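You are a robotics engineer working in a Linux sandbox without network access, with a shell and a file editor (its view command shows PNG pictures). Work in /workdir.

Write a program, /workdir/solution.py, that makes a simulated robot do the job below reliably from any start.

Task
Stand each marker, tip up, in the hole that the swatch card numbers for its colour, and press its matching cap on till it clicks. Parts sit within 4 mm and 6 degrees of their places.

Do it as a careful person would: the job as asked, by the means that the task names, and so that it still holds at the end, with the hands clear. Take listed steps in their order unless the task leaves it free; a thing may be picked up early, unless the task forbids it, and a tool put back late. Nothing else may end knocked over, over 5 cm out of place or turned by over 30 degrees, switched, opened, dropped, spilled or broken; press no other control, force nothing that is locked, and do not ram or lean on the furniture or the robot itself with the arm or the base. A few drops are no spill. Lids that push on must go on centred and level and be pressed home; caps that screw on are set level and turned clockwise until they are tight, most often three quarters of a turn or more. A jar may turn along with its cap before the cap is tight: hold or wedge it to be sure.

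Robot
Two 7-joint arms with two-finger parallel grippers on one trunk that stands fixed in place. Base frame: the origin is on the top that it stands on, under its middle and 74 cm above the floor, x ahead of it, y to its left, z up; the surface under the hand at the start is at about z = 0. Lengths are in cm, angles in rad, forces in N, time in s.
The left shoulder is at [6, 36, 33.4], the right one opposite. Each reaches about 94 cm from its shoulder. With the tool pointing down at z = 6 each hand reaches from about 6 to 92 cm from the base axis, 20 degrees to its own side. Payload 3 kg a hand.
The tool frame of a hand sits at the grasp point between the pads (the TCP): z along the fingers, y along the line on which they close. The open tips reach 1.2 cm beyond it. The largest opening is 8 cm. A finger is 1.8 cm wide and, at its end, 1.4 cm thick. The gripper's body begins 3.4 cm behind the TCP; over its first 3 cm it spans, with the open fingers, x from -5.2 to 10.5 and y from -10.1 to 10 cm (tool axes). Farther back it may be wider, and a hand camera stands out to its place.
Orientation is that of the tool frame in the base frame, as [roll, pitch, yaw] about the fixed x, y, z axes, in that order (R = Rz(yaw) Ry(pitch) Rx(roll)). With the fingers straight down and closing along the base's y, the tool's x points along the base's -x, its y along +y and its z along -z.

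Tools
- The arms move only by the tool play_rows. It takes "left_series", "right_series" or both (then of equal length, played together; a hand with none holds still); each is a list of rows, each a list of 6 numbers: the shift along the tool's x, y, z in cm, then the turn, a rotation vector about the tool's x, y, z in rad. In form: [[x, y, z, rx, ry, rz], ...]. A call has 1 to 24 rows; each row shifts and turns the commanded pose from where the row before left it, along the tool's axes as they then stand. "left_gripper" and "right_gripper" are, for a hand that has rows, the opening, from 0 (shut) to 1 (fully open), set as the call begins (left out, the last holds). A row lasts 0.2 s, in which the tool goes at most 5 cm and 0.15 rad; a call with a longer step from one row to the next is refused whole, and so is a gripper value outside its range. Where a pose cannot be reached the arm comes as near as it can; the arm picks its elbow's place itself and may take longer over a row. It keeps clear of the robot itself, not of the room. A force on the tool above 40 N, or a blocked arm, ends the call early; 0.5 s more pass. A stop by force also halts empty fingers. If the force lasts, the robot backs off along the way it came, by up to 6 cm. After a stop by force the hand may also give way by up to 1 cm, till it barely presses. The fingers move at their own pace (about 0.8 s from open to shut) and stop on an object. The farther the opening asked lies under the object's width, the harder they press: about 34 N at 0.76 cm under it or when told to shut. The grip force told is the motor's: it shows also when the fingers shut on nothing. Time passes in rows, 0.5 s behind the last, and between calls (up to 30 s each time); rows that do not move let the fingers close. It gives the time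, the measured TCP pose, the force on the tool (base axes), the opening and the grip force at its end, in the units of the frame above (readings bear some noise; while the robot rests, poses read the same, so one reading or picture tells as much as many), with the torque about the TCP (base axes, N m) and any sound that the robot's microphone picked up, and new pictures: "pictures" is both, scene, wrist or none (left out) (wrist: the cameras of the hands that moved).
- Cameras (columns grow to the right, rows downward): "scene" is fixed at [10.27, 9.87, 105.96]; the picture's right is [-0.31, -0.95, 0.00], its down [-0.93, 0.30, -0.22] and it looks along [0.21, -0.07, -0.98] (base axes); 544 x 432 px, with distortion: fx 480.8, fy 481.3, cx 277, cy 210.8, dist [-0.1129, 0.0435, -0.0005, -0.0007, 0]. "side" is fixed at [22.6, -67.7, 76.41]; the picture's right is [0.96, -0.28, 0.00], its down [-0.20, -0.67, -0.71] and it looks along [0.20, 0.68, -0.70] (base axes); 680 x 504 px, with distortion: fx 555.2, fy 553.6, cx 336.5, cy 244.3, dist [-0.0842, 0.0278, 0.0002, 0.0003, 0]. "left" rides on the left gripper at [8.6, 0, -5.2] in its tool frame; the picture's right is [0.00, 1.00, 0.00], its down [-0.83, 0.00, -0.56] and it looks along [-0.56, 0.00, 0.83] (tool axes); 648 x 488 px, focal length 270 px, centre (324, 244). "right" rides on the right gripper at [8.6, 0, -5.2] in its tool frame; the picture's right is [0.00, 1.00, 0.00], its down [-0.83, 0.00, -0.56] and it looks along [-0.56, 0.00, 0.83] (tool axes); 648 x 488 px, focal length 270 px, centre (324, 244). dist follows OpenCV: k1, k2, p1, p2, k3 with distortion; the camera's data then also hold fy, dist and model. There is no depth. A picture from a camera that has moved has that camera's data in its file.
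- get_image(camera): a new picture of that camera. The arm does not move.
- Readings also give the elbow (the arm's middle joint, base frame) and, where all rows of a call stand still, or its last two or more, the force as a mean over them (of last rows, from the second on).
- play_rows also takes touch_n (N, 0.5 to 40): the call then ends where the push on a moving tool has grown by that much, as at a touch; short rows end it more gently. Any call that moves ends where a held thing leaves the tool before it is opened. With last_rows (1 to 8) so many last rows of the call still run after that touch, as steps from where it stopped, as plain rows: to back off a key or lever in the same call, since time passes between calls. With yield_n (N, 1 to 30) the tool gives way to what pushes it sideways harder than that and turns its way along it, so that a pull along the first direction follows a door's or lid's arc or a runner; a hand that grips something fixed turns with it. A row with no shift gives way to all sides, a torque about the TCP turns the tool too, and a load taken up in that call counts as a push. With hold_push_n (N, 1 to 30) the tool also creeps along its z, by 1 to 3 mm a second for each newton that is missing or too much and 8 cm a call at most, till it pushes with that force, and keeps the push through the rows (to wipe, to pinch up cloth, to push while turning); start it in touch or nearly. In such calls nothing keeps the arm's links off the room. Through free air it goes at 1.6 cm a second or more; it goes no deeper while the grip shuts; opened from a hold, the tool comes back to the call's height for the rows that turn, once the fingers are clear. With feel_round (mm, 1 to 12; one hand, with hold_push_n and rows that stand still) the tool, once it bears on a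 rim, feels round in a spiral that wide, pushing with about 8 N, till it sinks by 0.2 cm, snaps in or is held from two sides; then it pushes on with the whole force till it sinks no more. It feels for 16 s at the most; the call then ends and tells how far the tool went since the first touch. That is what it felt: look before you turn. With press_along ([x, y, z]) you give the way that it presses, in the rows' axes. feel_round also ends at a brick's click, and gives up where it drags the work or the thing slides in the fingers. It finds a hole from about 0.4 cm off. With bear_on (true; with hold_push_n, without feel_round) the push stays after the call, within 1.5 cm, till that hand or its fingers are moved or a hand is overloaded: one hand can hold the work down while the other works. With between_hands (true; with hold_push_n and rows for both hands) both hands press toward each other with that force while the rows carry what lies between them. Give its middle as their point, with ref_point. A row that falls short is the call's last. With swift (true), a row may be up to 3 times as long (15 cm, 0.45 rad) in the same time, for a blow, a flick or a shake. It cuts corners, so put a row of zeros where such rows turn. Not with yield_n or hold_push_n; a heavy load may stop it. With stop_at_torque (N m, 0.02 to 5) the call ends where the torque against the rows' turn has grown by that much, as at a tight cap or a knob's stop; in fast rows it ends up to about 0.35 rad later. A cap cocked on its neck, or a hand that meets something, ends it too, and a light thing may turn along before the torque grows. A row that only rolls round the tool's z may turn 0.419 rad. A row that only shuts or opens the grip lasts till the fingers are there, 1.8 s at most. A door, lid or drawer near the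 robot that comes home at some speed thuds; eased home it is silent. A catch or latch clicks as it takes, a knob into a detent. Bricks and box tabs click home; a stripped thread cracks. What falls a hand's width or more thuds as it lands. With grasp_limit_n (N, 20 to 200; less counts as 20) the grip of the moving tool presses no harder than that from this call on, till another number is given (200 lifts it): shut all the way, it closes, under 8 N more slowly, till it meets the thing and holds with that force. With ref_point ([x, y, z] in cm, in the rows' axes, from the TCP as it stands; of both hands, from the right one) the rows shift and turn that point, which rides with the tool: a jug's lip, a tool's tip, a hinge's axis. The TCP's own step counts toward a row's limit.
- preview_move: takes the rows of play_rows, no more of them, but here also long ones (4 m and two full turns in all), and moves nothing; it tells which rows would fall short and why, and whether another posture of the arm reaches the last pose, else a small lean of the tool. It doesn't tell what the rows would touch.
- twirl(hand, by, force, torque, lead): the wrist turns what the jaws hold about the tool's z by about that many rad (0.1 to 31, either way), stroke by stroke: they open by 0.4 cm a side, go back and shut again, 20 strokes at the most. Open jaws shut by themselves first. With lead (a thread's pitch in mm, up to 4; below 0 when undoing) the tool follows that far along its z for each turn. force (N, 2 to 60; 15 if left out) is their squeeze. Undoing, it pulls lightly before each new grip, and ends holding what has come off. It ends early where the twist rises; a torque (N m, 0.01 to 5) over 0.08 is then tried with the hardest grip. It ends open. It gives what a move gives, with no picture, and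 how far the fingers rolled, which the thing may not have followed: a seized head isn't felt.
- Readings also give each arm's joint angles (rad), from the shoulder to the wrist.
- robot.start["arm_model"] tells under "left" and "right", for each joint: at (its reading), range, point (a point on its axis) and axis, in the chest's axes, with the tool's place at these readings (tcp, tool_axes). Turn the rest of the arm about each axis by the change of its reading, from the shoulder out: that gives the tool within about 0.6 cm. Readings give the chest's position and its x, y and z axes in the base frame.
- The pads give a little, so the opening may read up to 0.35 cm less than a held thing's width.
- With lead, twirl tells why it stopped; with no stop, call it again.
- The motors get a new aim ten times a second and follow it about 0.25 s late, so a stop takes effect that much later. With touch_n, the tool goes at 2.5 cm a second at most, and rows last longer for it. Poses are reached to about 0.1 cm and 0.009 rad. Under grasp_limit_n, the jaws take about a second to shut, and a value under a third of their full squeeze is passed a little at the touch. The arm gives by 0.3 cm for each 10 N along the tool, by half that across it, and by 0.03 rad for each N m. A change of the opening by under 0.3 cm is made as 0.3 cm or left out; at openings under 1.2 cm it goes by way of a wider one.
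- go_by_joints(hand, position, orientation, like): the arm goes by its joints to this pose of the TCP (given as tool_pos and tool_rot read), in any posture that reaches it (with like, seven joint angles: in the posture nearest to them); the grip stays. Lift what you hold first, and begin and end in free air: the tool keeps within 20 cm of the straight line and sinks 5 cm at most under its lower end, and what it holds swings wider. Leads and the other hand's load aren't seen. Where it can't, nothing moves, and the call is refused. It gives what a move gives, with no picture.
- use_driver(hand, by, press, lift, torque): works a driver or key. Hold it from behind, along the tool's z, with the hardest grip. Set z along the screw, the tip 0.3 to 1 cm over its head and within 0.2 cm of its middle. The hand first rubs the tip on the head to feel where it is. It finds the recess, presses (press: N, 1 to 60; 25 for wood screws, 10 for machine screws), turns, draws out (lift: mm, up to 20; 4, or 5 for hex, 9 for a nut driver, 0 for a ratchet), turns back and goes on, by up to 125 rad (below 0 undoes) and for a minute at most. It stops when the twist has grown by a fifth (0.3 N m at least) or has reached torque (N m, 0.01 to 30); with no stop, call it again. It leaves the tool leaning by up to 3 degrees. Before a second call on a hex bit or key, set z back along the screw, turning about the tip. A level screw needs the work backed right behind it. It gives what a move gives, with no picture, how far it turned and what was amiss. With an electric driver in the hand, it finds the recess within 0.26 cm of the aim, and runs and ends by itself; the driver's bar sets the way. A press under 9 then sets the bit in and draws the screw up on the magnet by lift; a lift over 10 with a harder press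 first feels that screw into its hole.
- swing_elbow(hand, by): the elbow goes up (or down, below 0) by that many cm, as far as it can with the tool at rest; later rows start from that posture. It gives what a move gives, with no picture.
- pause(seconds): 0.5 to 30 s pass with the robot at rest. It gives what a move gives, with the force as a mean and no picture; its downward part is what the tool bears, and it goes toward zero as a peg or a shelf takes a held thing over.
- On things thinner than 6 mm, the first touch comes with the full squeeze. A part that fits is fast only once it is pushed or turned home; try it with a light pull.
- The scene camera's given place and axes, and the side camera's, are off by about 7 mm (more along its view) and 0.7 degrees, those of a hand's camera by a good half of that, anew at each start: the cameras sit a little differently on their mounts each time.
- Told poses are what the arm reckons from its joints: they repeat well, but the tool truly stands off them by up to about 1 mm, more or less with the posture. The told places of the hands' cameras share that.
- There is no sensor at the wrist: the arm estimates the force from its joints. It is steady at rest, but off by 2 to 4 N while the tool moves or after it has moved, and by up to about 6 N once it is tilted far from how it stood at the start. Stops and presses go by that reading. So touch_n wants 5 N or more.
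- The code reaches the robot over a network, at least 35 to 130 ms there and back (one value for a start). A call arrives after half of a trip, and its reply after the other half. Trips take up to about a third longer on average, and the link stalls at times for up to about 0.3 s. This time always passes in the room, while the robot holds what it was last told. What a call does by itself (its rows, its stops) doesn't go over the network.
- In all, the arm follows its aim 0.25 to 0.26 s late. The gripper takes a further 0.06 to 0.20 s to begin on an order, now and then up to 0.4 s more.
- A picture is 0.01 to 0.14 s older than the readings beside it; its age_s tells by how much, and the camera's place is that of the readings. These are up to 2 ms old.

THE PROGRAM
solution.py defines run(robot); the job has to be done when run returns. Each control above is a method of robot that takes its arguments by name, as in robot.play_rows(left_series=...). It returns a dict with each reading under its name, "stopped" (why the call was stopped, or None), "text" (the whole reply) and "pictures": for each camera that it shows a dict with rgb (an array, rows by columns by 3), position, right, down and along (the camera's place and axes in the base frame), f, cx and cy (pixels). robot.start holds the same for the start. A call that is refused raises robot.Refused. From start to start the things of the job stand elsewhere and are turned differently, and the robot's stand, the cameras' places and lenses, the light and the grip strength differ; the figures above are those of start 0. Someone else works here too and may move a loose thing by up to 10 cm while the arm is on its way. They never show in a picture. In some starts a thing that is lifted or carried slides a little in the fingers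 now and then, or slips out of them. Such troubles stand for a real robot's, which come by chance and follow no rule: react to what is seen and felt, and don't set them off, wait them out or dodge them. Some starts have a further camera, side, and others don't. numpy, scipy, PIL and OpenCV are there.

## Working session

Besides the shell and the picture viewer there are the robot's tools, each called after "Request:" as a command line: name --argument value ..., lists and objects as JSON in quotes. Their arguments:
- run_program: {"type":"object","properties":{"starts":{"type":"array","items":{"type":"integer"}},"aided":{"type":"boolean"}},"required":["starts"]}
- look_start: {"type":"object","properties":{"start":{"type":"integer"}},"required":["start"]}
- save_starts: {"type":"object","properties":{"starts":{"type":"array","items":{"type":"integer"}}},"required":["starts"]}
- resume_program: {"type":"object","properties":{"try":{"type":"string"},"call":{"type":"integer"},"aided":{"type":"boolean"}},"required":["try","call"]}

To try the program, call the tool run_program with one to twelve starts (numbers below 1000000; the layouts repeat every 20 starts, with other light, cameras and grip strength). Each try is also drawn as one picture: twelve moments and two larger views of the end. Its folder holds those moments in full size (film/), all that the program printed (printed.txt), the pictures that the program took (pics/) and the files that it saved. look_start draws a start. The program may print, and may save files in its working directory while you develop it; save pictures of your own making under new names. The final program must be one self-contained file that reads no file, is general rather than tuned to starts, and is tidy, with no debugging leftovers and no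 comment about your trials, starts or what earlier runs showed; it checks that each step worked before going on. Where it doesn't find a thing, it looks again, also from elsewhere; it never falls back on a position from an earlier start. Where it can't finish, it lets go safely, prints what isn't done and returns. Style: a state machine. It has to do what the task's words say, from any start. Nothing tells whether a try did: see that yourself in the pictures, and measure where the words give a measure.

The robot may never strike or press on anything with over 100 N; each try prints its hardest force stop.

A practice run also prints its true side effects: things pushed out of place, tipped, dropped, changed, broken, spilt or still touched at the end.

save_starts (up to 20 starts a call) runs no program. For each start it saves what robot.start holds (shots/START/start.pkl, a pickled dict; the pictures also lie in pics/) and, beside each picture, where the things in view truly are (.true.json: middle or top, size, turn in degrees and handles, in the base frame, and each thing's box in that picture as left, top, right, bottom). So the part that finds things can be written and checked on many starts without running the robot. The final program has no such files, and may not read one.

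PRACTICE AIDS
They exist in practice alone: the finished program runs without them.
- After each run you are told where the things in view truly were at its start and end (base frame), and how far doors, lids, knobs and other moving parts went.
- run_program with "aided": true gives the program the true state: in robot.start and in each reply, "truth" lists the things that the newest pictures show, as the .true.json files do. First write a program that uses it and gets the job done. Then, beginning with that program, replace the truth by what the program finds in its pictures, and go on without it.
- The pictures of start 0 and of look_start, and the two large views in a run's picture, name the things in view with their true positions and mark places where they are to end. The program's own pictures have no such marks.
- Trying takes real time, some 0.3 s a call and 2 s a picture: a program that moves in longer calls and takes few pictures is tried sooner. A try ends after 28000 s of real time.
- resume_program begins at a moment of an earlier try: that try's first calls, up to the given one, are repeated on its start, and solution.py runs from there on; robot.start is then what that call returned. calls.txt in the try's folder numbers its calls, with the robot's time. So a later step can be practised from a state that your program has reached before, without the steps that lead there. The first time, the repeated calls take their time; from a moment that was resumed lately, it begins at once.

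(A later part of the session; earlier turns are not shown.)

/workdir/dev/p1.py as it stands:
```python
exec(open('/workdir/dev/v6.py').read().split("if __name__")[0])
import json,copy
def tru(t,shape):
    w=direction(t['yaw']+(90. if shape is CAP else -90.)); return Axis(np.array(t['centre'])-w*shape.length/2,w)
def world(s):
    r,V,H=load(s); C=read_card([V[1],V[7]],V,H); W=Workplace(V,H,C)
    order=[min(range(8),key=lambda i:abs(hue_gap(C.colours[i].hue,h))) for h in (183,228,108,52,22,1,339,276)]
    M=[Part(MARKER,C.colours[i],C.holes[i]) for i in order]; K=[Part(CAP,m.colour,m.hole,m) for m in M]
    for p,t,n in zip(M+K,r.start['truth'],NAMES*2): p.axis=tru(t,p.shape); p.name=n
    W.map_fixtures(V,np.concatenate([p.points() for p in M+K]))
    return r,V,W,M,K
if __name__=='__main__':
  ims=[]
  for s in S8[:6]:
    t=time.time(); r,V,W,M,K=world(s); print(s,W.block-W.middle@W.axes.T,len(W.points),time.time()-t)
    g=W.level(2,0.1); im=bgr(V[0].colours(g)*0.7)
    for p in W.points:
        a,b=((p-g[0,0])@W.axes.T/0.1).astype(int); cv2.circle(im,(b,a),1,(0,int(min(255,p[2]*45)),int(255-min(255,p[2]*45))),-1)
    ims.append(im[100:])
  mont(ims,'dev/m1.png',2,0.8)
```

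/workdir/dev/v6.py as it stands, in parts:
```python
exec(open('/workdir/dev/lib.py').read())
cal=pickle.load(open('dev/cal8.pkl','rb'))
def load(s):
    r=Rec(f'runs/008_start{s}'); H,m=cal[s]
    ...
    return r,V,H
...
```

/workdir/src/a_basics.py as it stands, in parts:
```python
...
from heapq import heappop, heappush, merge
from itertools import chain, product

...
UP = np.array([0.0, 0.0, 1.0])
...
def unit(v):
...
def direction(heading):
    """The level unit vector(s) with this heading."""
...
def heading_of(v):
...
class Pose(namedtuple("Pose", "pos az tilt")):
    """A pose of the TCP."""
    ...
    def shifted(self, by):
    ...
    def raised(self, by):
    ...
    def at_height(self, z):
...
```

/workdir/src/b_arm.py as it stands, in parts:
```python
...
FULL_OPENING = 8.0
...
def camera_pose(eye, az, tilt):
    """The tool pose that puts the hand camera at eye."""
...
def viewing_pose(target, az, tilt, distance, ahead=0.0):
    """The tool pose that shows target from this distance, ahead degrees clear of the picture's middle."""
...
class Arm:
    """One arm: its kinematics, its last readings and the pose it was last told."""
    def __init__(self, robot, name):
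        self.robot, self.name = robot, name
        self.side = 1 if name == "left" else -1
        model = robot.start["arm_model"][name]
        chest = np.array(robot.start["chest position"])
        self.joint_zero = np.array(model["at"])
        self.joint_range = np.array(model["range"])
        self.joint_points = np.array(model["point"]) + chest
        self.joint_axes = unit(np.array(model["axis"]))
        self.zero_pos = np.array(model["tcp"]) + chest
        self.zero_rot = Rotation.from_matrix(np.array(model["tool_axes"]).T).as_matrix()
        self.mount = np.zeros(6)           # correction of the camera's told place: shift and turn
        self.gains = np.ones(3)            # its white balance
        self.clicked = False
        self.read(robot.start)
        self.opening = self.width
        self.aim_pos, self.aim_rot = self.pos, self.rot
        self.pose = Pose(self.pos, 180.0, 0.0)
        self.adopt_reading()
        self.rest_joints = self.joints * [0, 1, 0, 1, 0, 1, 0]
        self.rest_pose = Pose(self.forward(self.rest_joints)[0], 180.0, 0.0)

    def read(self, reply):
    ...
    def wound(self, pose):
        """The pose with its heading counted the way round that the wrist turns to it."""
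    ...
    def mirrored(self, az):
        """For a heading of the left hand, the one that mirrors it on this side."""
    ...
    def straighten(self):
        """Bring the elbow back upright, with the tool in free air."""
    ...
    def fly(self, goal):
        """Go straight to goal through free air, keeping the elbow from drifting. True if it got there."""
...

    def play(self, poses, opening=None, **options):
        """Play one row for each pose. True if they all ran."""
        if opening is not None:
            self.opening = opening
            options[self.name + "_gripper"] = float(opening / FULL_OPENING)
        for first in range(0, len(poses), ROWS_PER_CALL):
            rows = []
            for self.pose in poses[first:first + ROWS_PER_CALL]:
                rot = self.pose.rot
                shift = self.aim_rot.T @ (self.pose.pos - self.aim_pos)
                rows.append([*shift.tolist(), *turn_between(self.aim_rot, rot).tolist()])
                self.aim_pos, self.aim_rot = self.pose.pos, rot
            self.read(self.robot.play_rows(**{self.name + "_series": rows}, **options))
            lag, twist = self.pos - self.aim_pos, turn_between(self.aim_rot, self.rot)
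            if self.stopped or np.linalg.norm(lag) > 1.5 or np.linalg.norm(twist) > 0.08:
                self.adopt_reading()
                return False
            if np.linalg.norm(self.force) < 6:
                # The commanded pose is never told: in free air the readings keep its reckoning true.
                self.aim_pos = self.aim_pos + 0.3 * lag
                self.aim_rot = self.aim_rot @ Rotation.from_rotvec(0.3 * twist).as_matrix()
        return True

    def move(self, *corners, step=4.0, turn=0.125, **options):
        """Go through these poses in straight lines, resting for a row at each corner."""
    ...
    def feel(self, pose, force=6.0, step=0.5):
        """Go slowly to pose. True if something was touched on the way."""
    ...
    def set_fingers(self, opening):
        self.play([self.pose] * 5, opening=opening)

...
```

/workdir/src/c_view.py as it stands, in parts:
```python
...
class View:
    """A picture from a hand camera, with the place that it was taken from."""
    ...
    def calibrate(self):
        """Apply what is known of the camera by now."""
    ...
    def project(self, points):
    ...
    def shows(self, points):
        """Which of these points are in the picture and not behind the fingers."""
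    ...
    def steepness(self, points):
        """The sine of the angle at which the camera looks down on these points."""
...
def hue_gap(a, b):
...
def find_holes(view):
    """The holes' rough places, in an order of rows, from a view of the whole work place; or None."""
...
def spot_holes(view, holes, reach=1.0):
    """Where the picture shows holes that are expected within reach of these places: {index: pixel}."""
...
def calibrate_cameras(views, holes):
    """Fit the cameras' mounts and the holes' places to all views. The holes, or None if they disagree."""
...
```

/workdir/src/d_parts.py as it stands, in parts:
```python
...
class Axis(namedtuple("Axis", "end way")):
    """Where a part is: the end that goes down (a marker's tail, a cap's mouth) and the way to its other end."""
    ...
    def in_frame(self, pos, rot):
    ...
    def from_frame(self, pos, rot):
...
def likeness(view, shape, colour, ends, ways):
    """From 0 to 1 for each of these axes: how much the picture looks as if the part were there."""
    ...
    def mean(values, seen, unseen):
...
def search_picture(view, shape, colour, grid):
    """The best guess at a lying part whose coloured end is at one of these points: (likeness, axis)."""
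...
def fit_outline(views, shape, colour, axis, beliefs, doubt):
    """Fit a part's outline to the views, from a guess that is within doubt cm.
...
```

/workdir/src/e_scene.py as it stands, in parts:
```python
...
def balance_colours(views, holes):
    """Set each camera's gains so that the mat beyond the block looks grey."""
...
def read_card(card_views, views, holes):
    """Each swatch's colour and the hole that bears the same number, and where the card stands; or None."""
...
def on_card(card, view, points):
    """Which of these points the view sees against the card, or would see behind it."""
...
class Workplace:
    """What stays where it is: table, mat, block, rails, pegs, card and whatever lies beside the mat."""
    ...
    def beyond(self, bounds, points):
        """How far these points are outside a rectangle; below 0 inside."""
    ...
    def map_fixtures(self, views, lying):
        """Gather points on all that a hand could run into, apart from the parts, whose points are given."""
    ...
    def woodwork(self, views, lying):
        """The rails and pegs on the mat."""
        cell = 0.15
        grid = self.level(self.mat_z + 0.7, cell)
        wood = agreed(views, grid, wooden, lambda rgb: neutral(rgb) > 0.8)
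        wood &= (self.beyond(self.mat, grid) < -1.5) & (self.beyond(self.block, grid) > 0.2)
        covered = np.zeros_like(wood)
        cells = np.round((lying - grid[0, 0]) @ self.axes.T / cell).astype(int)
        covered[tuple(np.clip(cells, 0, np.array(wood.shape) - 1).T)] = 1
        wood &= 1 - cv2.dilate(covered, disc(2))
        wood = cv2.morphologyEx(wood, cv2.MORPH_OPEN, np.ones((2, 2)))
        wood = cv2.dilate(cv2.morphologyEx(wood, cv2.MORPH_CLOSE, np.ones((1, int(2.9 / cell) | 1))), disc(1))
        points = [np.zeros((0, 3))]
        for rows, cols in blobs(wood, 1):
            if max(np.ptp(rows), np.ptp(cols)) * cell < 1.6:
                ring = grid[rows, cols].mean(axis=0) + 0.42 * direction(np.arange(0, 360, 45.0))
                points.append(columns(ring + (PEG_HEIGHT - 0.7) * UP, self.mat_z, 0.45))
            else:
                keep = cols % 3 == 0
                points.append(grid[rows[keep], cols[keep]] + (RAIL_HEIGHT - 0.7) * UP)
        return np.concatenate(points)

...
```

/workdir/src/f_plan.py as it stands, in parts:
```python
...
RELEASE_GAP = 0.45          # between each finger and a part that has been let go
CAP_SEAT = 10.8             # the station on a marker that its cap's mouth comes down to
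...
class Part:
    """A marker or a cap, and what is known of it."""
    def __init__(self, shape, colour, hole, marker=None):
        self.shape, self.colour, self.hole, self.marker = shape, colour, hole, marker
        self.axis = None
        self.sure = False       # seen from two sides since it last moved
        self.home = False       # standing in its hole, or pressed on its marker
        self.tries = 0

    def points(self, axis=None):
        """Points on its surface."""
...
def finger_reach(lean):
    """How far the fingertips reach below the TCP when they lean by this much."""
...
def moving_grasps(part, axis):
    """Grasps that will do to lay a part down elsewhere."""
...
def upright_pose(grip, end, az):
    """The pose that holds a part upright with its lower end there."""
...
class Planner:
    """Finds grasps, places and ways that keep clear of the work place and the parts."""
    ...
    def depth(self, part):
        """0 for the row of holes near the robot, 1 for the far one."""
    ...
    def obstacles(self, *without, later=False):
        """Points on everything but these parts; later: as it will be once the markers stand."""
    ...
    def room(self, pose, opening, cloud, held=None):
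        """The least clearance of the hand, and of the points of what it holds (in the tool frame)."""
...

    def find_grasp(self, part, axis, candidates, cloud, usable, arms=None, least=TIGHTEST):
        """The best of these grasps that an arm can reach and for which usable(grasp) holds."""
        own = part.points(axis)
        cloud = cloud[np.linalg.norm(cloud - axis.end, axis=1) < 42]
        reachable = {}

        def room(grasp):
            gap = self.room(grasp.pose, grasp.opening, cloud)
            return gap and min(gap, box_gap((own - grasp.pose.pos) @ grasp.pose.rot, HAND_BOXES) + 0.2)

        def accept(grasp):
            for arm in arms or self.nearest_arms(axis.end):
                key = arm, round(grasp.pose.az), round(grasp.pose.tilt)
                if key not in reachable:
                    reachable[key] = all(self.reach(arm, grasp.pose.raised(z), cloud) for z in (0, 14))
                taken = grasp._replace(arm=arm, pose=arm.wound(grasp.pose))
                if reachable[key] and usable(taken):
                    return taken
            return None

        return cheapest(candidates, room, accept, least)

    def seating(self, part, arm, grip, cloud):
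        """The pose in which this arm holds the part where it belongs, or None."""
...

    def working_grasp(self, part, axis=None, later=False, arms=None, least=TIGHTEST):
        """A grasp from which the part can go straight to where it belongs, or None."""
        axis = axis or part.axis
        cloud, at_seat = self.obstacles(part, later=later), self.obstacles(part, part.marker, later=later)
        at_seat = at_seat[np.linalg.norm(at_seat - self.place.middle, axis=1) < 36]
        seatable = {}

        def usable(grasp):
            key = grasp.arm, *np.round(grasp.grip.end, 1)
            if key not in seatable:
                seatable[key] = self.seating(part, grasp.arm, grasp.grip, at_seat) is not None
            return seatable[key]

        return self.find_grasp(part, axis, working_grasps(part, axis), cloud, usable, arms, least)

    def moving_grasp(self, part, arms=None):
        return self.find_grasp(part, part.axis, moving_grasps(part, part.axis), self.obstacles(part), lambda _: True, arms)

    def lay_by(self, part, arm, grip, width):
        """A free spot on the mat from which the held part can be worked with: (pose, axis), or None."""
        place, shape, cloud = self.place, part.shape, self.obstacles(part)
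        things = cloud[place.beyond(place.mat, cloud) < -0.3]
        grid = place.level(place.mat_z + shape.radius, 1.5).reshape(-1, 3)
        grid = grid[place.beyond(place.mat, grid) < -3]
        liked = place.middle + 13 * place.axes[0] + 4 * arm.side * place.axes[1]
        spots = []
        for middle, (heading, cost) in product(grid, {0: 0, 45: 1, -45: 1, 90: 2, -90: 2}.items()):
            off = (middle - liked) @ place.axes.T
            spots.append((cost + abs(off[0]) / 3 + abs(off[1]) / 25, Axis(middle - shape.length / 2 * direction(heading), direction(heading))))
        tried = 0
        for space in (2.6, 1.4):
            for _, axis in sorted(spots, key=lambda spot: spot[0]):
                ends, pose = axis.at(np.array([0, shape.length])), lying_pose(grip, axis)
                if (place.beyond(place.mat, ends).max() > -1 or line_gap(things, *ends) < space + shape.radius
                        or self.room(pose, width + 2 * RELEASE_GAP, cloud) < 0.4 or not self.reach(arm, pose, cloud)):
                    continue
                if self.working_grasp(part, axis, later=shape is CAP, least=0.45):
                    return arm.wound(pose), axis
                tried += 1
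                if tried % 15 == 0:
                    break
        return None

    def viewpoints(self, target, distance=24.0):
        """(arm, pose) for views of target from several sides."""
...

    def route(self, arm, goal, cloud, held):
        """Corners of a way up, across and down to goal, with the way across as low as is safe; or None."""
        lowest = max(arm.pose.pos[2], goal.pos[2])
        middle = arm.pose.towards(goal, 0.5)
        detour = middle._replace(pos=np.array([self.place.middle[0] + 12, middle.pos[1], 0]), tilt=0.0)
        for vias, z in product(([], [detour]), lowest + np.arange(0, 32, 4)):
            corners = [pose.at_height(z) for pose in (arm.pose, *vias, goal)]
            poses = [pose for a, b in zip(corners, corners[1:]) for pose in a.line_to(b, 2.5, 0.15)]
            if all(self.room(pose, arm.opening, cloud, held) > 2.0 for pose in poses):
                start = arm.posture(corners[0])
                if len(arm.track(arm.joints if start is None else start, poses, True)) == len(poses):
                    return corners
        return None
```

View /workdir/dev/m1.png

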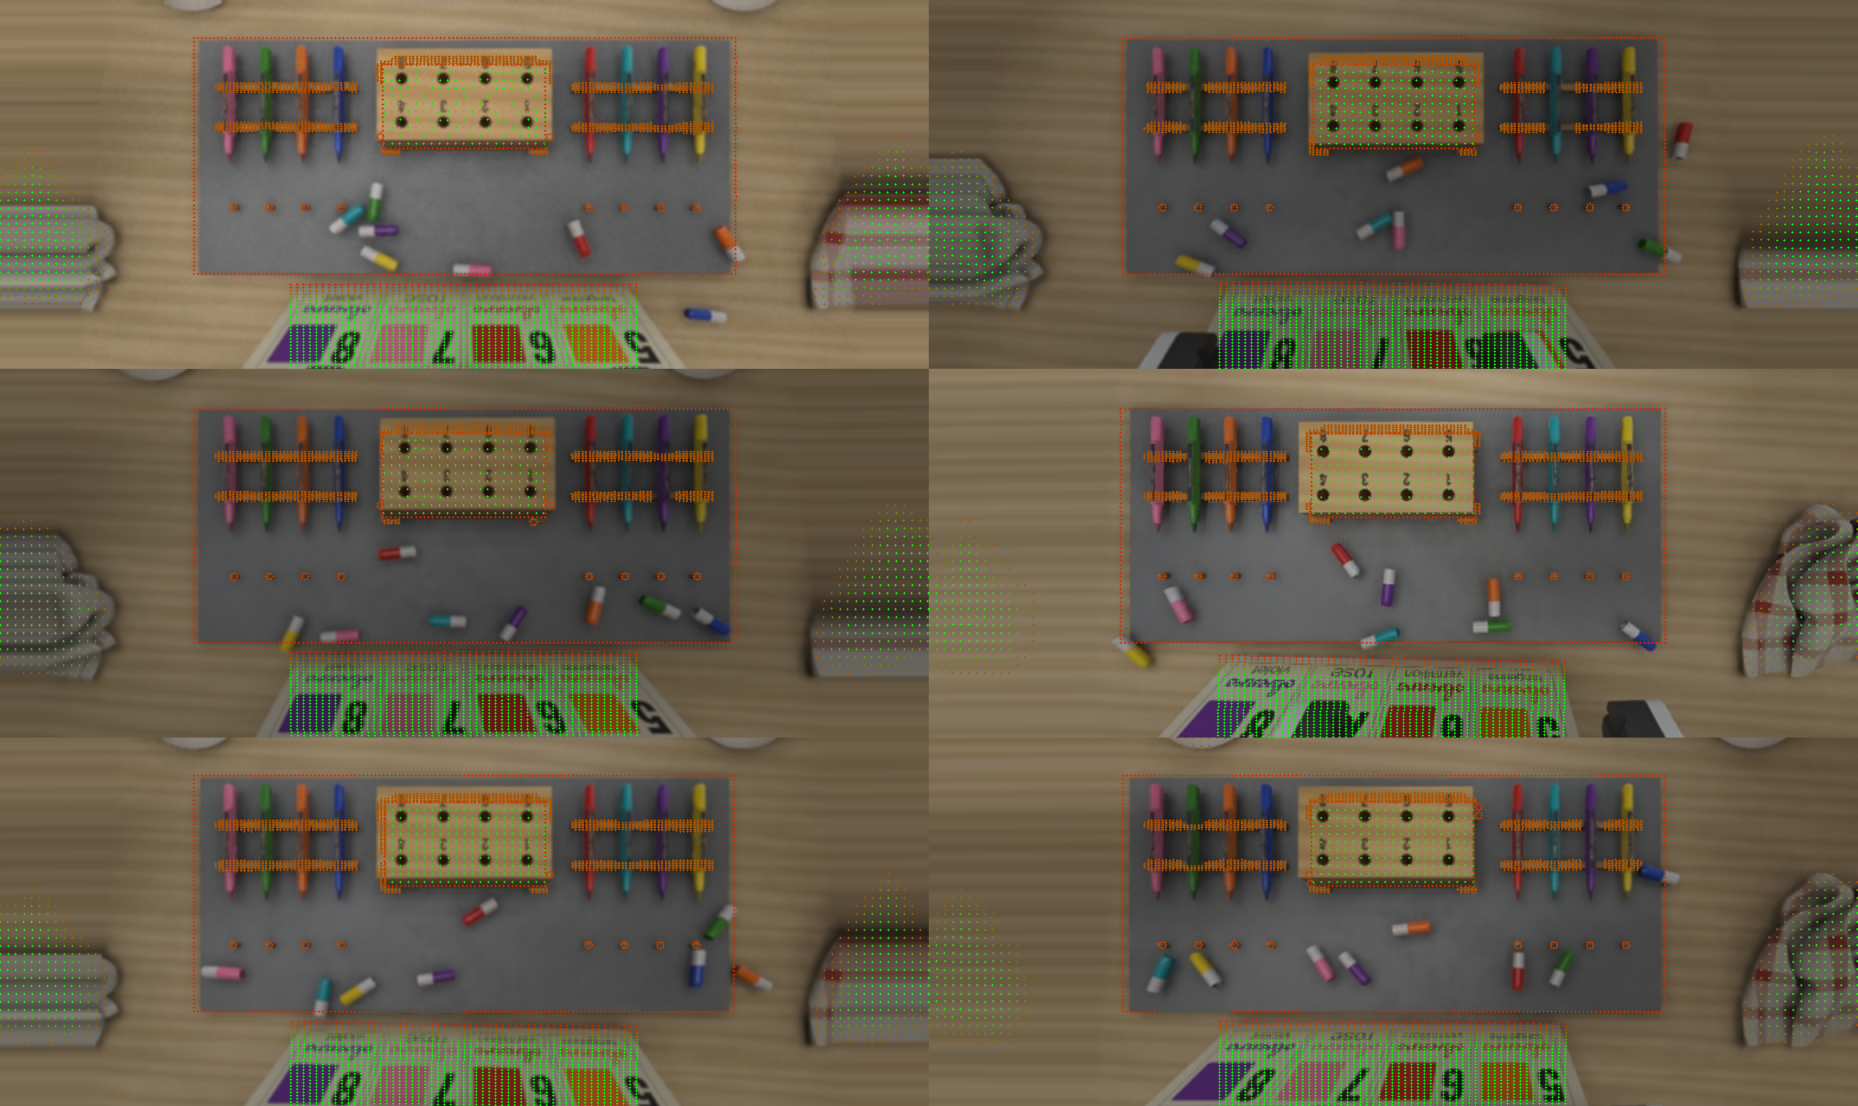

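```bash
cd /workdir; sed -i 's/int(2.9 \/ cell) | 1/int(3.4 \/ cell) | 1/' src/e_scene.py
cat > src/g_find.py <<'E'


# ---------------------------------------------------------------- keeping track of the parts

WELL_SUPPORTED = 0.55


def in_sight(view, shape, axis):
    return view.shows(axis.at(np.linspace(0, shape.length, 5))).mean() > 0.9 and view.steepness(axis.end) > 0.55


def behind(view, points, part):
    """Which of these points the view sees in line with a part."""
    ends = view.project(part.axis.at(np.array([-0.3, part.shape.length + 0.3])))
    offsets, span = view.project(points) - ends[0], ends[1] - ends[0]
    shares = np.clip(offsets @ span / max(span @ span, 1), 0, 1)
    width = 1.1 * view.focal / np.linalg.norm(part.axis.at(part.shape.length) - view.eye)
    return np.linalg.norm(offsets - shares[..., None] * span, axis=-1) < width


def guesses(place, part, views):
    """Where a lying part may be, going by its colour in these views; the likeliest first."""
    found = []
    low, high = (place.level(z, 0.35).reshape(-1, 3) for z in (place.mat_z + 0.8, place.middle[2] + 0.7))
    grid = np.concatenate([low, high[place.beyond(place.block, high) < 2]])
    for view in views:
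        free = (view.steepness(grid) > 0.55) & ~on_card(place.card, view, grid)
        if part.marker and part.marker.axis is not None:
            free &= ~behind(view, grid, part.marker)
        score, axis = search_picture(view, part.shape, part.colour, grid[free])
        if score > 0.3:
            found.append((score, axis))
    axes = [axis for _, axis in sorted(found, key=lambda guess: -guess[0])[:3]]
    return axes + [Axis(axis.at(14.0), -axis.way) for axis in axes[:2] if part.shape is MARKER]


def fit_lying(part, views, axis):
    """Fit a lying part from a rough guess: (support, axis, the views that show it)."""
    shape, support, showing = part.shape, 0.0, []
    for doubt, least in ((1.2, 0.0), (0.4, 0.3)):
        showing = [view for view in views if in_sight(view, shape, axis)
                   and likeness(view, shape, part.colour, *axis)[0] >= least]
        showing = sorted(showing, key=lambda view: np.linalg.norm(view.eye - axis.end))[:4]
        if not showing:
            return 0.0, axis, []
        level = [(station, UP, axis.at(shape.length / 2)[2], 1.0) for station in (0, shape.length)]
        axis, support = fit_outline(showing, shape, part.colour, axis, level, doubt)
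    return support, axis, showing


def locate(place, part, views):
    """Bring a lying part's place up to date with these views."""
    fits = [] if part.axis is None else [fit_lying(part, views, part.axis)]
    if not fits or fits[0][0] < 0.7:
        fits += [fit_lying(part, views, guess) for guess in guesses(place, part, views)]
    fits = [fit for fit in fits if fit[0] > WELL_SUPPORTED]
    if fits:
        _, axis, showing = max(fits, key=lambda fit: fit[0] + 0.15 * min(len(fit[2]), 2))
        rays = unit(np.array([view.eye for view in showing]) - axis.end)
        stereo = (rays @ rays.T).min() < np.cos(np.radians(14))
        unmoved = part.sure and np.linalg.norm(axis.at(2.0)[:2] - part.axis.at(2.0)[:2]) < 0.7
        if stereo or not unmoved:
            part.axis, part.sure = axis, stereo
    elif part.axis is not None and any(in_sight(view, part.shape, part.axis) for view in views):
        part.sure = False


def fit_resting(part, view):
    """A closer look at a part that should lie as before: (axis, support)."""
    level = [(station, UP, part.axis.at(station)[2], 0.04) for station in (0, part.shape.length)]
    return fit_outline([view], part.shape, part.colour, part.axis, level, 0.5)


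def fit_standing(part, views, axis, foot):
    """A marker in its hole, or the cap on it: (axis, support). foot is the bottom of the hole."""
    bottom = 0.0 if part.shape is MARKER else -CAP_SEAT
    beliefs = [(bottom, way, foot @ way, tolerance) for way, tolerance in zip(np.eye(3), (0.05, 0.05, 0.5))]
    beliefs += [(bottom + MARKER.length, way, axis.at(bottom + MARKER.length) @ way, 0.4) for way in np.eye(3)[:2]]
    return fit_outline(views, part.shape, part.colour, axis, beliefs, 0.9)


def fit_held(part, view, grip):
    """Where a part is in the fingers, going by where it was: (grip, support)."""
    axis, sideways = grip.from_frame(view.tool_pos, view.tool_rot), view.tool_rot[:, 1]
    pinch, across = -grip.end @ grip.way, np.cross(axis.way, sideways)
    beliefs = [(pinch, sideways, view.tool_pos @ sideways, 0.05), (0, sideways, axis.end @ sideways, 0.05 * pinch),
               (pinch, across, axis.at(pinch) @ across, 0.06), (0, across, axis.end @ across, 0.05 * pinch),
               (0, axis.way, axis.end @ axis.way, 0.2)]
    axis, support = fit_outline([view], part.shape, part.colour, axis, beliefs, 0.5)
    return axis.in_frame(view.tool_pos, view.tool_rot), support
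E
cat > src/h_job.py <<'E'


# ---------------------------------------------------------------- the job

HOVER = 7.0                 # above a grasp, for the last look
MOST_TRIES = 10             # for each part


class State(Enum):
    SURVEY = auto()         # find the holes, read the card, map the work place and the parts
    CHOOSE = auto()         # the next part, and how to take it
    SEARCH = auto()         # look for a part that isn't where it was
    APPROACH = auto()       # go over it and look once more
    PICK = auto()
    LAY_DOWN = auto()       # put it where it can be taken properly
    CARRY = auto()          # swing it upright over its place
    STAND = auto()          # a marker into its hole
    PRESS = auto()          # a cap onto its marker
    CONFIRM = auto()        # see that it stayed there
    TAMP = auto()           # push home a cap that sits loose
    RECOVER = auto()        # a move ended early
    REVIEW = auto()         # look over the finished work
    DONE = auto()


class Interrupted(Exception):
    """A move through free air could not be made or did not get there."""


class Job:
    def __init__(self, robot):
        self.arms = [Arm(robot, "left"), Arm(robot, "right")]
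        self.place = self.planner = None
        self.markers, self.caps = [], []
        self.parked = set()
        self.part = self.arm = self.grasp = self.grip = self.seat = None
        self.relay = False
        self.views = []
        self.reviews = 0

    def run(self):
        state = State.SURVEY
        while state is not State.DONE:
            try:
                state = getattr(self, state.name.lower())()
            except Interrupted:
                state = State.RECOVER
        self.finish()

    # -- moving about

    def parking(self, arm):
        beside = 40 if self.place is None else min(48, 50 + arm.side * self.place.middle[1])
        return Pose(np.array([40, arm.side * beside, 36.0]), arm.mirrored(110), 0.0)

    def park(self, arm):
        if arm not in self.parked:
            self.travel(arm, self.parking(arm), alone=False)
            arm.straighten()
            self.parked.add(arm)

    def travel(self, arm, goal, opening=None, alone=True):
        """Up, across and down to goal, with the other arm out of the way."""
        for other in self.arms:
            if alone and other is not arm:
                self.park(other)
        self.parked.discard(arm)
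        goal, carrying = arm.wound(goal), self.grip is not None and arm is self.arm
        if self.planner is None:
            corners = [pose.at_height(max(arm.pose.pos[2], goal.pos[2])) for pose in (arm.pose, goal)]
        else:
            held = self.grip.at(np.array([0, self.part.shape.length])) if carrying else None
            cloud = self.planner.obstacles(self.part if carrying else None)
            corners = self.planner.route(arm, goal, cloud, held, max(arm.width, opening or 0))
        if corners is None or not (corners[0].pos[2] < arm.pose.pos[2] + 0.1 or arm.move(corners[0])):
            raise Interrupted
        arm.next_opening = opening
        if not all(arm.fly(corner) for corner in corners[1:]):
            raise Interrupted
        if abs(arm.joints[2]) > 0.4:
            arm.straighten()
        if np.linalg.norm(goal.pos - arm.pose.pos) > 0.02:
            self.shift(arm, goal)

    @staticmethod
    def shift(arm, *poses, **options):
        if not arm.move(*poses, **options):
            raise Interrupted

    def look_from(self, arm, pose):
        self.travel(arm, pose, FULL_OPENING)
        return View(arm)

    def held_axis(self):
        return self.grip.from_frame(self.arm.pos, self.arm.rot)

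    def let_go(self, axis, rise):
        """Open the fingers a little, so that the part stays at axis, and go straight up."""
        self.arm.set_fingers(self.arm.width + 0.15 + 2 * RELEASE_GAP)
        self.part.axis, self.part.sure, self.grip = axis, False, None
        self.shift(self.arm, self.arm.pose.raised(rise), step=1.5)

    # -- states

    def survey(self):
        for arm in self.arms:
            self.shift(arm, arm.pose.at_height(38))
        holes = None
        for arm, x, y in ((0, 44, 0), (1, 42, -10), (0, 38, 12), (1, 48, 0)):
            self.views.append(self.look_from(self.arms[arm], camera_pose([x, y, 42], 180, 30)))
            holes = find_holes(self.views[-1])
            if holes is not None:
                break
        else:
            return State.DONE
        card_views = []
        for change in (0, 3, -3):
            middle = holes.mean(axis=0)
            for arm in self.arms:
                card_views.append(self.look_from(arm, camera_pose(middle + [5 + change, arm.side * 8, 31 + change], 180, -22)))
                self.views.append(self.look_from(arm, camera_pose(middle + [5 + change, arm.side * 25, 26], 180, 21)))
                for az, tilt, ahead in ((180, 38, 5), (90, 34, 8), (30, -15, 8), (0, -50, 32)):
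                    pose = viewing_pose(middle, arm.mirrored(az), tilt + change, 19, ahead)
                    self.views.append(self.look_from(arm, pose))
            measured = calibrate_cameras(self.views, holes)
            if measured is None:
                continue
            holes = measured
            balance_colours(self.views, holes)
            for view in card_views:
                view.calibrate()
            card = read_card(card_views, self.views, holes)
            if card is not None:
                self.take_stock(Workplace(self.views, holes, card), self.views + card_views)
                return State.CHOOSE
        return State.DONE

    def take_stock(self, place, views):
        self.place = place
        self.markers = [Part(MARKER, colour, hole) for colour, hole in zip(place.card.colours, place.card.holes)]
        self.caps = [Part(CAP, marker.colour, marker.hole, marker) for marker in self.markers]
        parts = self.markers + self.caps
        for part in parts:
            locate(place, part, views)
        place.map_fixtures(self.views, np.concatenate([np.zeros((0, 3))] + [p.points() for p in parts if p.axis]))
        self.planner = Planner(place, self.arms, parts)

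    def choose(self):
        """Markers before caps, and the near row of holes before the far one, which the hand reaches over."""
        planner = self.planner

        def order(part):
            return planner.depth(part), abs((part.axis.end - self.place.middle) @ self.place.axes[1])

        markers, caps = ([p for p in parts if not p.home and p.tries < MOST_TRIES] for parts in (self.markers, self.caps))
        unsure = [part for part in markers + caps if not part.sure]
        if unsure:
            self.part = unsure[0]
            return State.SEARCH
        markers.sort(key=order)
        ready = sorted((cap for cap in caps if cap.marker.home), key=order)
        # Standing markers leave the hand less room, so caps that would be hard to take are moved first.
        awkward = [cap for cap in caps if markers and not planner.easy_later(cap)]
        rows = [[p for p in parts if planner.depth(p) == depth] for parts in (markers, ready) for depth in (0, 1)]
        for parts, relay in [(awkward, True), *product(rows, (False, True))]:
            for part in parts:
                self.grasp = planner.moving_grasp(part) if relay else planner.working_grasp(part)
                if self.grasp:
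                    self.part, self.arm, self.relay = part, self.grasp.arm, relay
                    return State.APPROACH
        return State.REVIEW

    def search(self):
        part, place = self.part, self.place
        part.tries += 1
        sweep = [place.middle + [x, y, 0] @ np.vstack([place.axes, UP]) - BLOCK_HEIGHT * UP
                 for x, y in ((12, 0), (8, 28), (8, -28), (-12, 0), (-10, 24), (-10, -24))]
        last = None
        while not part.sure and sweep:
            fresh = part.axis is not None and (last is None or np.linalg.norm(part.axis.end - last) > 2)
            last = None if part.axis is None else part.axis.end
            spot = part.axis.at(part.shape.length / 2) if fresh else sweep.pop(0)
            views = []
            for arm, pose in islice(self.planner.viewpoints(spot, 24 if fresh else 32), 3 if fresh else 2):
                views.append(self.look_from(arm, pose))
                if len(views) > 1:
                    locate(place, part, views)
                    if part.sure:
                        break
            for other in self.markers + self.caps:
                if not other.home and other is not part:
                    locate(place, other, views)
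        if not part.sure:
            part.tries += MOST_TRIES // 2
        return State.CHOOSE

    def approach(self):
        part, arm, grasp = self.part, self.arm, self.grasp
        part.tries += 1
        self.travel(arm, grasp.pose.raised(HOVER), grasp.opening)
        axis, support = fit_resting(part, View(arm))
        pinch = (grasp.pose.pos - part.axis.end) @ part.axis.way
        moved, turned = axis.at(pinch) - part.axis.at(pinch), hue_gap(heading_of(axis.way), heading_of(part.axis.way))
        if support < WELL_SUPPORTED or np.linalg.norm(moved) > 0.6 or abs(turned) > 10:
            part.sure = False
            return State.SEARCH
        part.axis, pose = axis, grasp.pose.shifted(moved * [1, 1, 0])
        self.grasp = grasp._replace(pose=pose._replace(az=pose.az + turned))
        return State.PICK

    def pick(self):
        part, arm, grasp = self.part, self.arm, self.grasp
        self.shift(arm, grasp.pose.raised(HOVER - 2.5))
        blocked = arm.feel(grasp.pose) and arm.pos[2] > grasp.pose.pos[2] + 0.2
        if not blocked:
            arm.set_fingers(0.0)
        if blocked or not -0.45 < arm.width - grasp.width < 0.35:
            arm.set_fingers(grasp.opening)
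            self.shift(arm, arm.pose.raised(HOVER))
            part.sure = False
            return State.SEARCH
        self.grip = grasp.grip
        self.shift(arm, arm.pose.raised(3), step=1.0)
        return State.LAY_DOWN if self.relay else State.CARRY

    def lay_down(self):
        arm = self.arm
        spot = self.planner.lay_by(self.part, arm, self.grip, arm.width)
        pose = spot or self.grasp.pose
        self.travel(arm, pose.raised(4))
        arm.feel(pose)
        self.let_go(self.held_axis(), 5)
        return State.CHOOSE

    def check_hold(self):
        """Look at the part in the fingers and bring the grip up to date. Gives the view."""
        view = View(self.arm)
        grip, support = fit_held(self.part, view, self.grip)
        if support > 0.4:
            self.grip = grip
        return view

    def over_seat(self, end):
        return upright_pose(self.grip, end, self.seat.az)

    def carry(self):
        part, arm, planner = self.part, self.arm, self.planner
        self.seat = planner.seating(part, arm, self.grip, planner.obstacles(part, part.marker))
        if self.seat is None:
            return State.LAY_DOWN
        self.travel(arm, self.seat.raised(9.5))
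        self.views = [self.check_hold()]
        return State.STAND if part.shape is MARKER else State.PRESS

    def sight_hole(self, view):
        """The part's hole, as this view sees it and the free ones round it."""
        holes = self.place.holes
        free = [i for i in range(HOLE_COUNT) if not any(m.home and m.hole == i for m in self.markers)]
        offsets = [view.at_height(pixel, holes[0, 2]) - holes[free[i]] for i, pixel in spot_holes(view, holes[free], 0.5).items()]
        return holes[self.part.hole] + (np.median(offsets, axis=0) if offsets else 0)

    def stand(self):
        arm, hole = self.arm, self.place.holes[self.part.hole]
        for _ in range(5):
            self.shift(arm, self.over_seat(hole + 1.6 * UP), step=2.0)
            hole = self.sight_hole(self.check_hold())
            self.shift(arm, self.over_seat(hole + 0.9 * UP))
            arm.feel(self.over_seat(hole - (HOLE_DEPTH + 0.3) * UP), step=0.3)
            if self.held_axis().end[2] < hole[2] - 2.2:
                self.let_go(self.planner.seat(self.part), 6)
                return State.CONFIRM
            self.shift(arm, arm.pose.raised(hole[2] + 1.6 - self.held_axis().end[2]), step=1.0)
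        return State.LAY_DOWN

    def press(self):
        arm, marker = self.arm, self.part.marker
        foot = self.planner.seat(marker).end
        for _ in range(4):
            self.shift(arm, self.over_seat(marker.axis.at(MARKER.length) + 1.6 * UP), step=2.0)
            self.views = [self.views[0], self.check_hold()]
            axis, support = fit_standing(marker, self.views, marker.axis, foot)
            if support > 0.3:
                marker.axis = axis
            tip = marker.axis.at(MARKER.length)
            self.shift(arm, self.over_seat(tip + 0.7 * UP))
            arm.clicked = False
            seat = np.array([*foot[:2], marker.axis.end[2] + CAP_SEAT])
            if not arm.feel(self.over_seat(tip - 1.6 * UP), step=0.3):
                arm.feel(self.over_seat(seat + 0.5 * UP), step=0.3)
            if self.held_axis().end[2] < seat[2] + 1.2:
                for force in (20, 33):
                    if not arm.clicked:
                        arm.feel(self.over_seat(seat - 1.8 * UP), force, step=0.12)
                self.let_go(Axis(seat, UP), 4.5)
                return State.CONFIRM
            self.shift(arm, arm.pose.raised(tip[2] + 6 - self.held_axis().end[2]), step=1.0)
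            self.views = [self.check_hold()]
        return State.LAY_DOWN

    def confirm(self):
        part = self.part
        seat, foot = self.planner.seat(part), self.planner.seat(part.marker or part).end
        axis, support = fit_standing(part, [View(self.arm)], part.axis, foot)
        if support < 0.35 or np.linalg.norm(axis.end - seat.end) > 2:
            return State.SEARCH
        part.axis = axis
        if part.shape is CAP and not self.arm.clicked:
            return State.TAMP
        part.home = part.sure = True
        return State.CHOOSE

    def tamp(self):
        cap, arm = self.part, self.arm
        pose = Pose(cap.axis.at(CAP.length) + finger_reach(0) * UP, 180.0, 0.0)
        self.travel(arm, pose.raised(2.5), 0.0)
        arm.feel(pose.raised(-1), step=0.3)
        arm.feel(arm.pose.raised(-2), 32, step=0.12)
        self.shift(arm, arm.pose.raised(5))
        cap.home = cap.sure = True
        return State.CHOOSE

    def recover(self):
        if self.planner is None or self.part is None:
            return State.DONE
        part, arm = self.part, self.arm
        part.tries += 1
        if self.grip is not None and arm.width < 0.5:
            part.axis, self.grip = self.held_axis(), None
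            part.axis = Axis(np.array([*part.axis.end[:2], self.place.mat_z + 0.7]), direction(0.0))
            part.sure = False
        if self.grip is None:
            return State.CHOOSE
        return State.LAY_DOWN if part.tries < 2 * MOST_TRIES else State.DONE

    def review(self):
        return State.DONE

    def finish(self):
        for arm in self.arms:
            self.park(arm)
        if self.planner is None:
            print("Not done: the block and the swatch card could not be made out.")
        for part in self.markers + self.caps:
            if not part.home:
                print(f"Not done: the {part.shape.name} of hue {part.colour.hue:.0f} degrees is not in its place.")


def run(robot):
    Job(robot).run()
E
python3 - <<'E'
p='/workdir/src/a_basics.py'; s=open(p).read()
s=s.replace("import chain, product","import chain, islice, product"); open(p,'w').write(s)
p='/workdir/src/b_arm.py'; s=open(p).read()
s=s.replace('''        self.opening = self.width
''','''        self.next_opening = None           # set as the next rows begin
''')
s=s.replace('''    def play(self, poses, opening=None, **options):
        """Play one row for each pose. True if they all ran."""
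        if opening is not None:
            self.opening = opening
            options[self.name + "_gripper"] = float(opening / FULL_OPENING)
''','''    def play(self, poses, **options):
        """Play one row for each pose. True if they all ran."""
        if self.next_opening is not None:
            options[self.name + "_gripper"] = float(min(self.next_opening / FULL_OPENING, 1))
            self.next_opening = None
''')
s=s.replace('''        self.play([self.pose] * 5, opening=opening)''','''        self.next_opening = opening
        self.play([self.pose] * 3)''')
open(p,'w').write(s)
p='/workdir/src/f_plan.py'; s=open(p).read()
s=s.replace("def route(self, arm, goal, cloud, held):","def route(self, arm, goal, cloud, held, opening):").replace("self.room(pose, arm.opening, cloud, held)","self.room(pose, opening, cloud, held)")
s=s.replace('''    def moving_grasp(self, part, arms=None):
        return self.find_grasp(part, part.axis, moving_grasps(part, part.axis), self.obstacles(part), lambda _: True, arms)
''','''    def easy_later(self, cap):
        """Whether there will be a roomy grasp for this cap once the markers stand."""
        if cap.judged is not cap.axis and self.working_grasp(cap, later=True, least=0.3):
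            cap.judged = cap.axis
        return cap.judged is cap.axis

    def moving_grasp(self, part):
        """A grasp with which the part can be laid down in a better place, or None."""
        spots = {}

        def usable(grasp):
            key = grasp.arm, *np.round(grasp.grip.way, 1)
            if key not in spots and len(spots) < 6:
                spots[key] = self.lay_by(part, grasp.arm, grasp.grip, grasp.width)
            return spots.get(key) is not None

        return self.find_grasp(part, part.axis, moving_grasps(part, part.axis), self.obstacles(part), usable)
''')
s=s.replace("        self.tries = 0\n","        self.judged = None      # the axis at which it was found easy to take\n        self.tries = 0\n")
s=s.replace("A free spot on the mat from which the held part can be worked with: (pose, axis), or None.","The pose that lays the held part on a free spot of the mat where it is easy to take, or None.")
s=s.replace("return arm.wound(pose), axis","return arm.wound(pose)")
s=s.replace("later=False, arms=None, least","later=False, least").replace("cloud, usable, arms, least)","cloud, usable, least)").replace("usable, arms=None, least","usable, least").replace("for arm in arms or self.nearest_arms","for arm in self.nearest_arms")
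open(p,'w').write(s)
E
cat > dev/p2.py <<'E'
exec(open('/workdir/dev/p1.py').read().split("if __name__")[0].replace("def tru","def tru"))
BASE=world(3)
def layout(s):
    r,V,W0,M0,K0=BASE; T=pickle.load(open(f'shots/{s}/start.pkl','rb')).get('truth')
    if T is None:
        best={}
        for f in glob.glob(f'shots/{s}/pics/*.true.json'):
            d=json.load(open(f)); d=d if isinstance(d,list) else d['things']
            if len(d)>len(best): best=d
        T=best
    T=[t for t in T if 'marker' in t['name']]
    if len(T)!=16: print(s,'only',len(T)); return None
    d=np.mean([t['centre'] for t in T[:8]],0)-np.mean([t['centre'] for t in r.start['truth'][:8]],0); d[2]=0
    W=copy.copy(W0); W.holes=W0.holes+d; W.middle=W0.middle+d; W.points=W0.points+d; W.mat=W0.mat+d@W.axes.T; W.block=W0.block+d@W.axes.T; W.card=W0.card._replace(middle=W0.card.middle+d)
    M=[Part(MARKER,m.colour,m.hole) for m in M0]; K=[Part(CAP,m.colour,m.hole,m) for m in M]
    for p,t,n in zip(M+K,T,NAMES*2):
        p.axis=tru(t,p.shape); p.name=n; p.sure=True
        if t['tilt']!=90:
            w=p.axis.way; c=np.array(t['centre']); up=1 if W.beyond(W.mat,c+w)<W.beyond(W.mat,c-w) else -1; a=np.radians(abs(90-t['tilt'])); w=w*np.cos(a)+up*np.sin(a)*UP; p.axis=Axis(c-w*p.shape.length/2,w)
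    j=Job(r); j.place=W; j.markers,j.caps=M,K; j.planner=Planner(W,j.arms,M+K); return j
def sim(j,verbose=False):
    out=[]; P=j.planner
    while j.choose() is State.APPROACH:
        p,g=j.part,j.grasp; p.tries+=1; room=P.room(g.pose,g.opening,P.obstacles(p))
        if j.relay:
            pose=P.lay_by(p,g.arm,g.grip,g.width); a=g.grip.from_frame(pose.pos,pose.rot)
            out.append('[%s %s%s t%.0f r%.2f->%.0f,%.0f]'%(p.name[:3],g.arm.name[0],'E' if g.width>2 else 'x',g.pose.tilt,room,*(a.at(2.3)-j.place.middle)[:2])); p.axis=a
        else:
            seat=P.seating(p,g.arm,g.grip,P.obstacles(p,p.marker)); r2=P.room(seat,2.3,P.obstacles(p,p.marker))
            if verbose or room<0.4 or r2<0.4: out.append('%s%s %s t%.0f s%.1f r%.2f az%.0f r%.2f;'%(p.shape.name[0],p.name[:3],g.arm.name[0],g.pose.tilt,-g.grip.end@g.grip.way,room,seat.az,r2))
            p.axis=P.seat(p); p.home=True
    return out,[(p.name,p.shape.name,(p.axis.at(2.3)-j.place.middle).round(1),round(heading_of(-p.axis.way))) for p in j.markers+j.caps if not p.home]
if __name__=='__main__':
  for s in map(int,sys.argv[1:]):
    j=layout(s)
    if j is None: continue
    t=time.time(); out,left=sim(j,s==0); print(s,'%.0fs'%(time.time()-t),' '.join(out),'LEFT' if left else '',left,flush=True)
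E
export OMP_NUM_THREADS=1 OPENBLAS_NUM_THREADS=1; (timeout 550 python3 dev/p2.py 0 1 2 3 4 5 6 7 8 9 > /tmp/a.txt 2>&1 &  timeout 550 python3 dev/p2.py 10 11 12 13 14 15 16 17 18 19 > /tmp/b.txt 2>&1; wait); cat /tmp/a.txt /tmp/b.txt
```

```text
Traceback (most recent call last):
  File "/workdir/dev/p2.py", line 1, in <module>
    exec(open('/workdir/dev/p1.py').read().split("if __name__")[0].replace("def tru","def tru"))
    ~~~~^^^^^^^^^^^^^^^^^^^^^^^^^^^^^^^^^^^^^^^^^^^^^^^^^^^^^^^^^^^^^^^^^^^^^^^^^^^^^^^^^^^^^^^^
  File "<string>", line 1
    exec(open('/workdir/dev/v6.py').read().split("
                                                 ^
SyntaxError: unterminated string literal (detected at line 1)
Traceback (most recent call last):
  File "/workdir/dev/p2.py", line 1, in <module>
    exec(open('/workdir/dev/p1.py').read().split("if __name__")[0].replace("def tru","def tru"))
    ~~~~^^^^^^^^^^^^^^^^^^^^^^^^^^^^^^^^^^^^^^^^^^^^^^^^^^^^^^^^^^^^^^^^^^^^^^^^^^^^^^^^^^^^^^^^
  File "<string>", line 1
    exec(open('/workdir/dev/v6.py').read().split("
                                                 ^
SyntaxError: unterminated string literal (detected at line 1)
```

```bash
cd /workdir; sed -i '1s/.*/exec(open("\/workdir\/dev\/p1.py").read().split("\\nif __name__")[0])/' dev/p2.py
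export OMP_NUM_THREADS=1 OPENBLAS_NUM_THREADS=1; (timeout 550 python3 dev/p2.py 0 1 2 3 4 5 6 7 8 9 > /tmp/a.txt 2>&1 &  timeout 550 python3 dev/p2.py 10 11 12 13 14 15 16 17 18 19 > /tmp/b.txt 2>&1; wait); cat /tmp/a.txt /tmp/b.txt
```

```text
0 97s [tea rx t0 r0.56->13,0] [gre rE t0 r0.64->13,-6] [yel rx t30 r0.66->14,5] [red lE t0 r0.54->16,-21] [pin rx t0 r0.37->10,9] mred l t40 s10.9 r0.49 az0 r3.00; mora r t40 s10.9 r0.48 az360 r1.38; mvio l t40 s8.3 r0.57 az0 r1.22; mpin r t40 s8.3 r0.61 az360 r1.00; mblu r t40 s10.9 r0.48 az360 r3.00; mtea l t40 s10.9 r0.49 az0 r1.38; mgre r t40 s8.3 r0.61 az360 r1.00; myel l t40 s8.3 r0.59 az0 r1.00; cpin l t38 s3.7 r0.60 az0 r0.52; cred r t38 s3.7 r0.60 az360 r0.52; cora l t32 s3.7 r0.61 az30 r0.45; cvio r t45 s2.8 r0.64 az330 r0.33; ctea l t32 s3.3 r0.60 az0 r1.80; cyel l t25 s3.3 r0.60 az0 r1.79; cgre r t25 s2.8 r0.57 az360 r1.29; cblu l t38 s3.3 r0.45 az0 r1.16;  []
1 27s [tea rx t30 r0.16->13,-4] [blu lx t0 r0.66->13,5] [gre rx t0 r0.66->13,0] [yel lE t-15 r0.45->13,9] [red lx t0 r0.66->10,-9] [pin rE t-15 r0.49->16,-24] [vio rE t0 r0.64->16,20]  []
2 45s [tea rE t0 r0.64->12,-12] [blu lx t0 r0.58->13,11] [gre rx t-15 r0.63->16,-30] [yel rE t0 r0.64->13,-6] [pin rx t0 r0.66->10,-1] cvio l t32 s3.3 r0.50 az-30 r0.36;  []
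3 213s [tea rx t15 r0.60->13,-4] [ora rE t-25 r0.19->13,-9] [vio rx t0 r0.66->13,6] [pin lx t0 r0.66->10,2]  []
4 36s [tea rx t0 r0.66->13,-4] [blu lx t0 r0.66->12,-9] [gre lx t30 r0.66->14,12] [ora lx t-15 r0.66->16,29] [red lx t0 r0.56->10,0] [pin rx t0 r0.46->16,-25] cora l t25 s3.7 r0.73 az30 r0.33;  []
5 31s [tea lE t0 r0.64->13,-10] [yel rx t15 r0.65->13,-3] [ora lx t0 r0.66->13,3] [pin rE t-15 r0.57->16,-24] cvio r t25 s3.7 r0.77 az330 r0.33; cgre l t38 s3.7 r0.26 az0 r1.21;  []
6 42s [blu lE t15 r0.28->13,8] [gre rx t0 r0.66->12,-4] [yel rE t0 r0.23->12,-10] [ora lx t30 r0.66->11,12] [pin lE t0 r0.64->16,-19] [vio rE t30 r0.64->13,2] cvio r t25 s3.7 r0.70 az330 r0.33; cora l t32 s3.3 r0.51 az30 r0.35;  []
10 137s [blu lx t30 r0.49->14,8] [yel rx t0 r0.66->11,12] [ora lE t0 r0.64->16,29] [red lx t-15 r0.60->8,23] [pin lx t-15 r0.55->10,-12] [vio rx t0 r0.66->13,-4] cred l t38 s3.7 r0.34 az0 r0.52;  []
11 23s [tea lx t30 r0.60->14,6] [blu rx t-15 r0.66->12,-4] [gre lx t0 r0.66->13,11] [yel rx t0 r0.66->13,-10] [pin rx t0 r0.66->16,-25] [vio lx t0 r0.66->13,2] cora l t25 s3.7 r0.32 az30 r0.33;  []
12 43s [gre rx t0 r0.23->13,3] [yel rx t-15 r0.66->16,-27] [ora lx t0 r0.61->13,8] [pin rx t-15 r0.26->10,-7] [vio rx t-15 r0.66->10,-12] [tea lE t0 r0.64->16,24] cyel r t25 s2.8 r0.40 az360 r1.30;  []
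13 49s [blu rE t-15 r0.35->12,-12] [gre lE t0 r0.64->10,8] [ora lx t30 r0.48->13,2] [pin lE t0 r0.64->16,24] [vio rx t0 r0.60->13,-3] [yel lE t-15 r0.53->16,-19]  []
14 43s [tea rx t30 r0.62->15,-3] [blu lE t0 r0.64->10,-10] [gre lx t0 r0.66->16,26] [yel rx t30 r0.66->13,12] [red rx t15 r0.65->15,-30] cvio r t25 s3.7 r0.56 az330 r0.33;  []
15 30s [blu lx t-15 r0.66->16,27] [yel rE t0 r0.64->13,-6] [ora lx t0 r0.66->13,0] [red lx t15 r0.55->10,6] [pin lx t-15 r0.66->10,-12]  []
16 139s [ora lE t15 r0.47->13,11] [red lx t-15 r0.66->10,-3] [pin lx t30 r0.64->16,29] [vio lx t0 r0.66->13,5] cora l t32 s3.3 r0.48 az30 r0.35;  []
17 38s [tea rx t30 r0.64->13,-4] [yel rx t0 r0.66->13,-9] [ora lx t44 r0.51->11,2] [red lx t0 r0.46->10,6] [pin rE t30 r0.29->16,-19] [vio lE t15 r0.64->13,11] cvio l t32 s3.3 r0.51 az-30 r0.36; cblu l t32 s3.7 r0.24 az0 r1.26;  []
```

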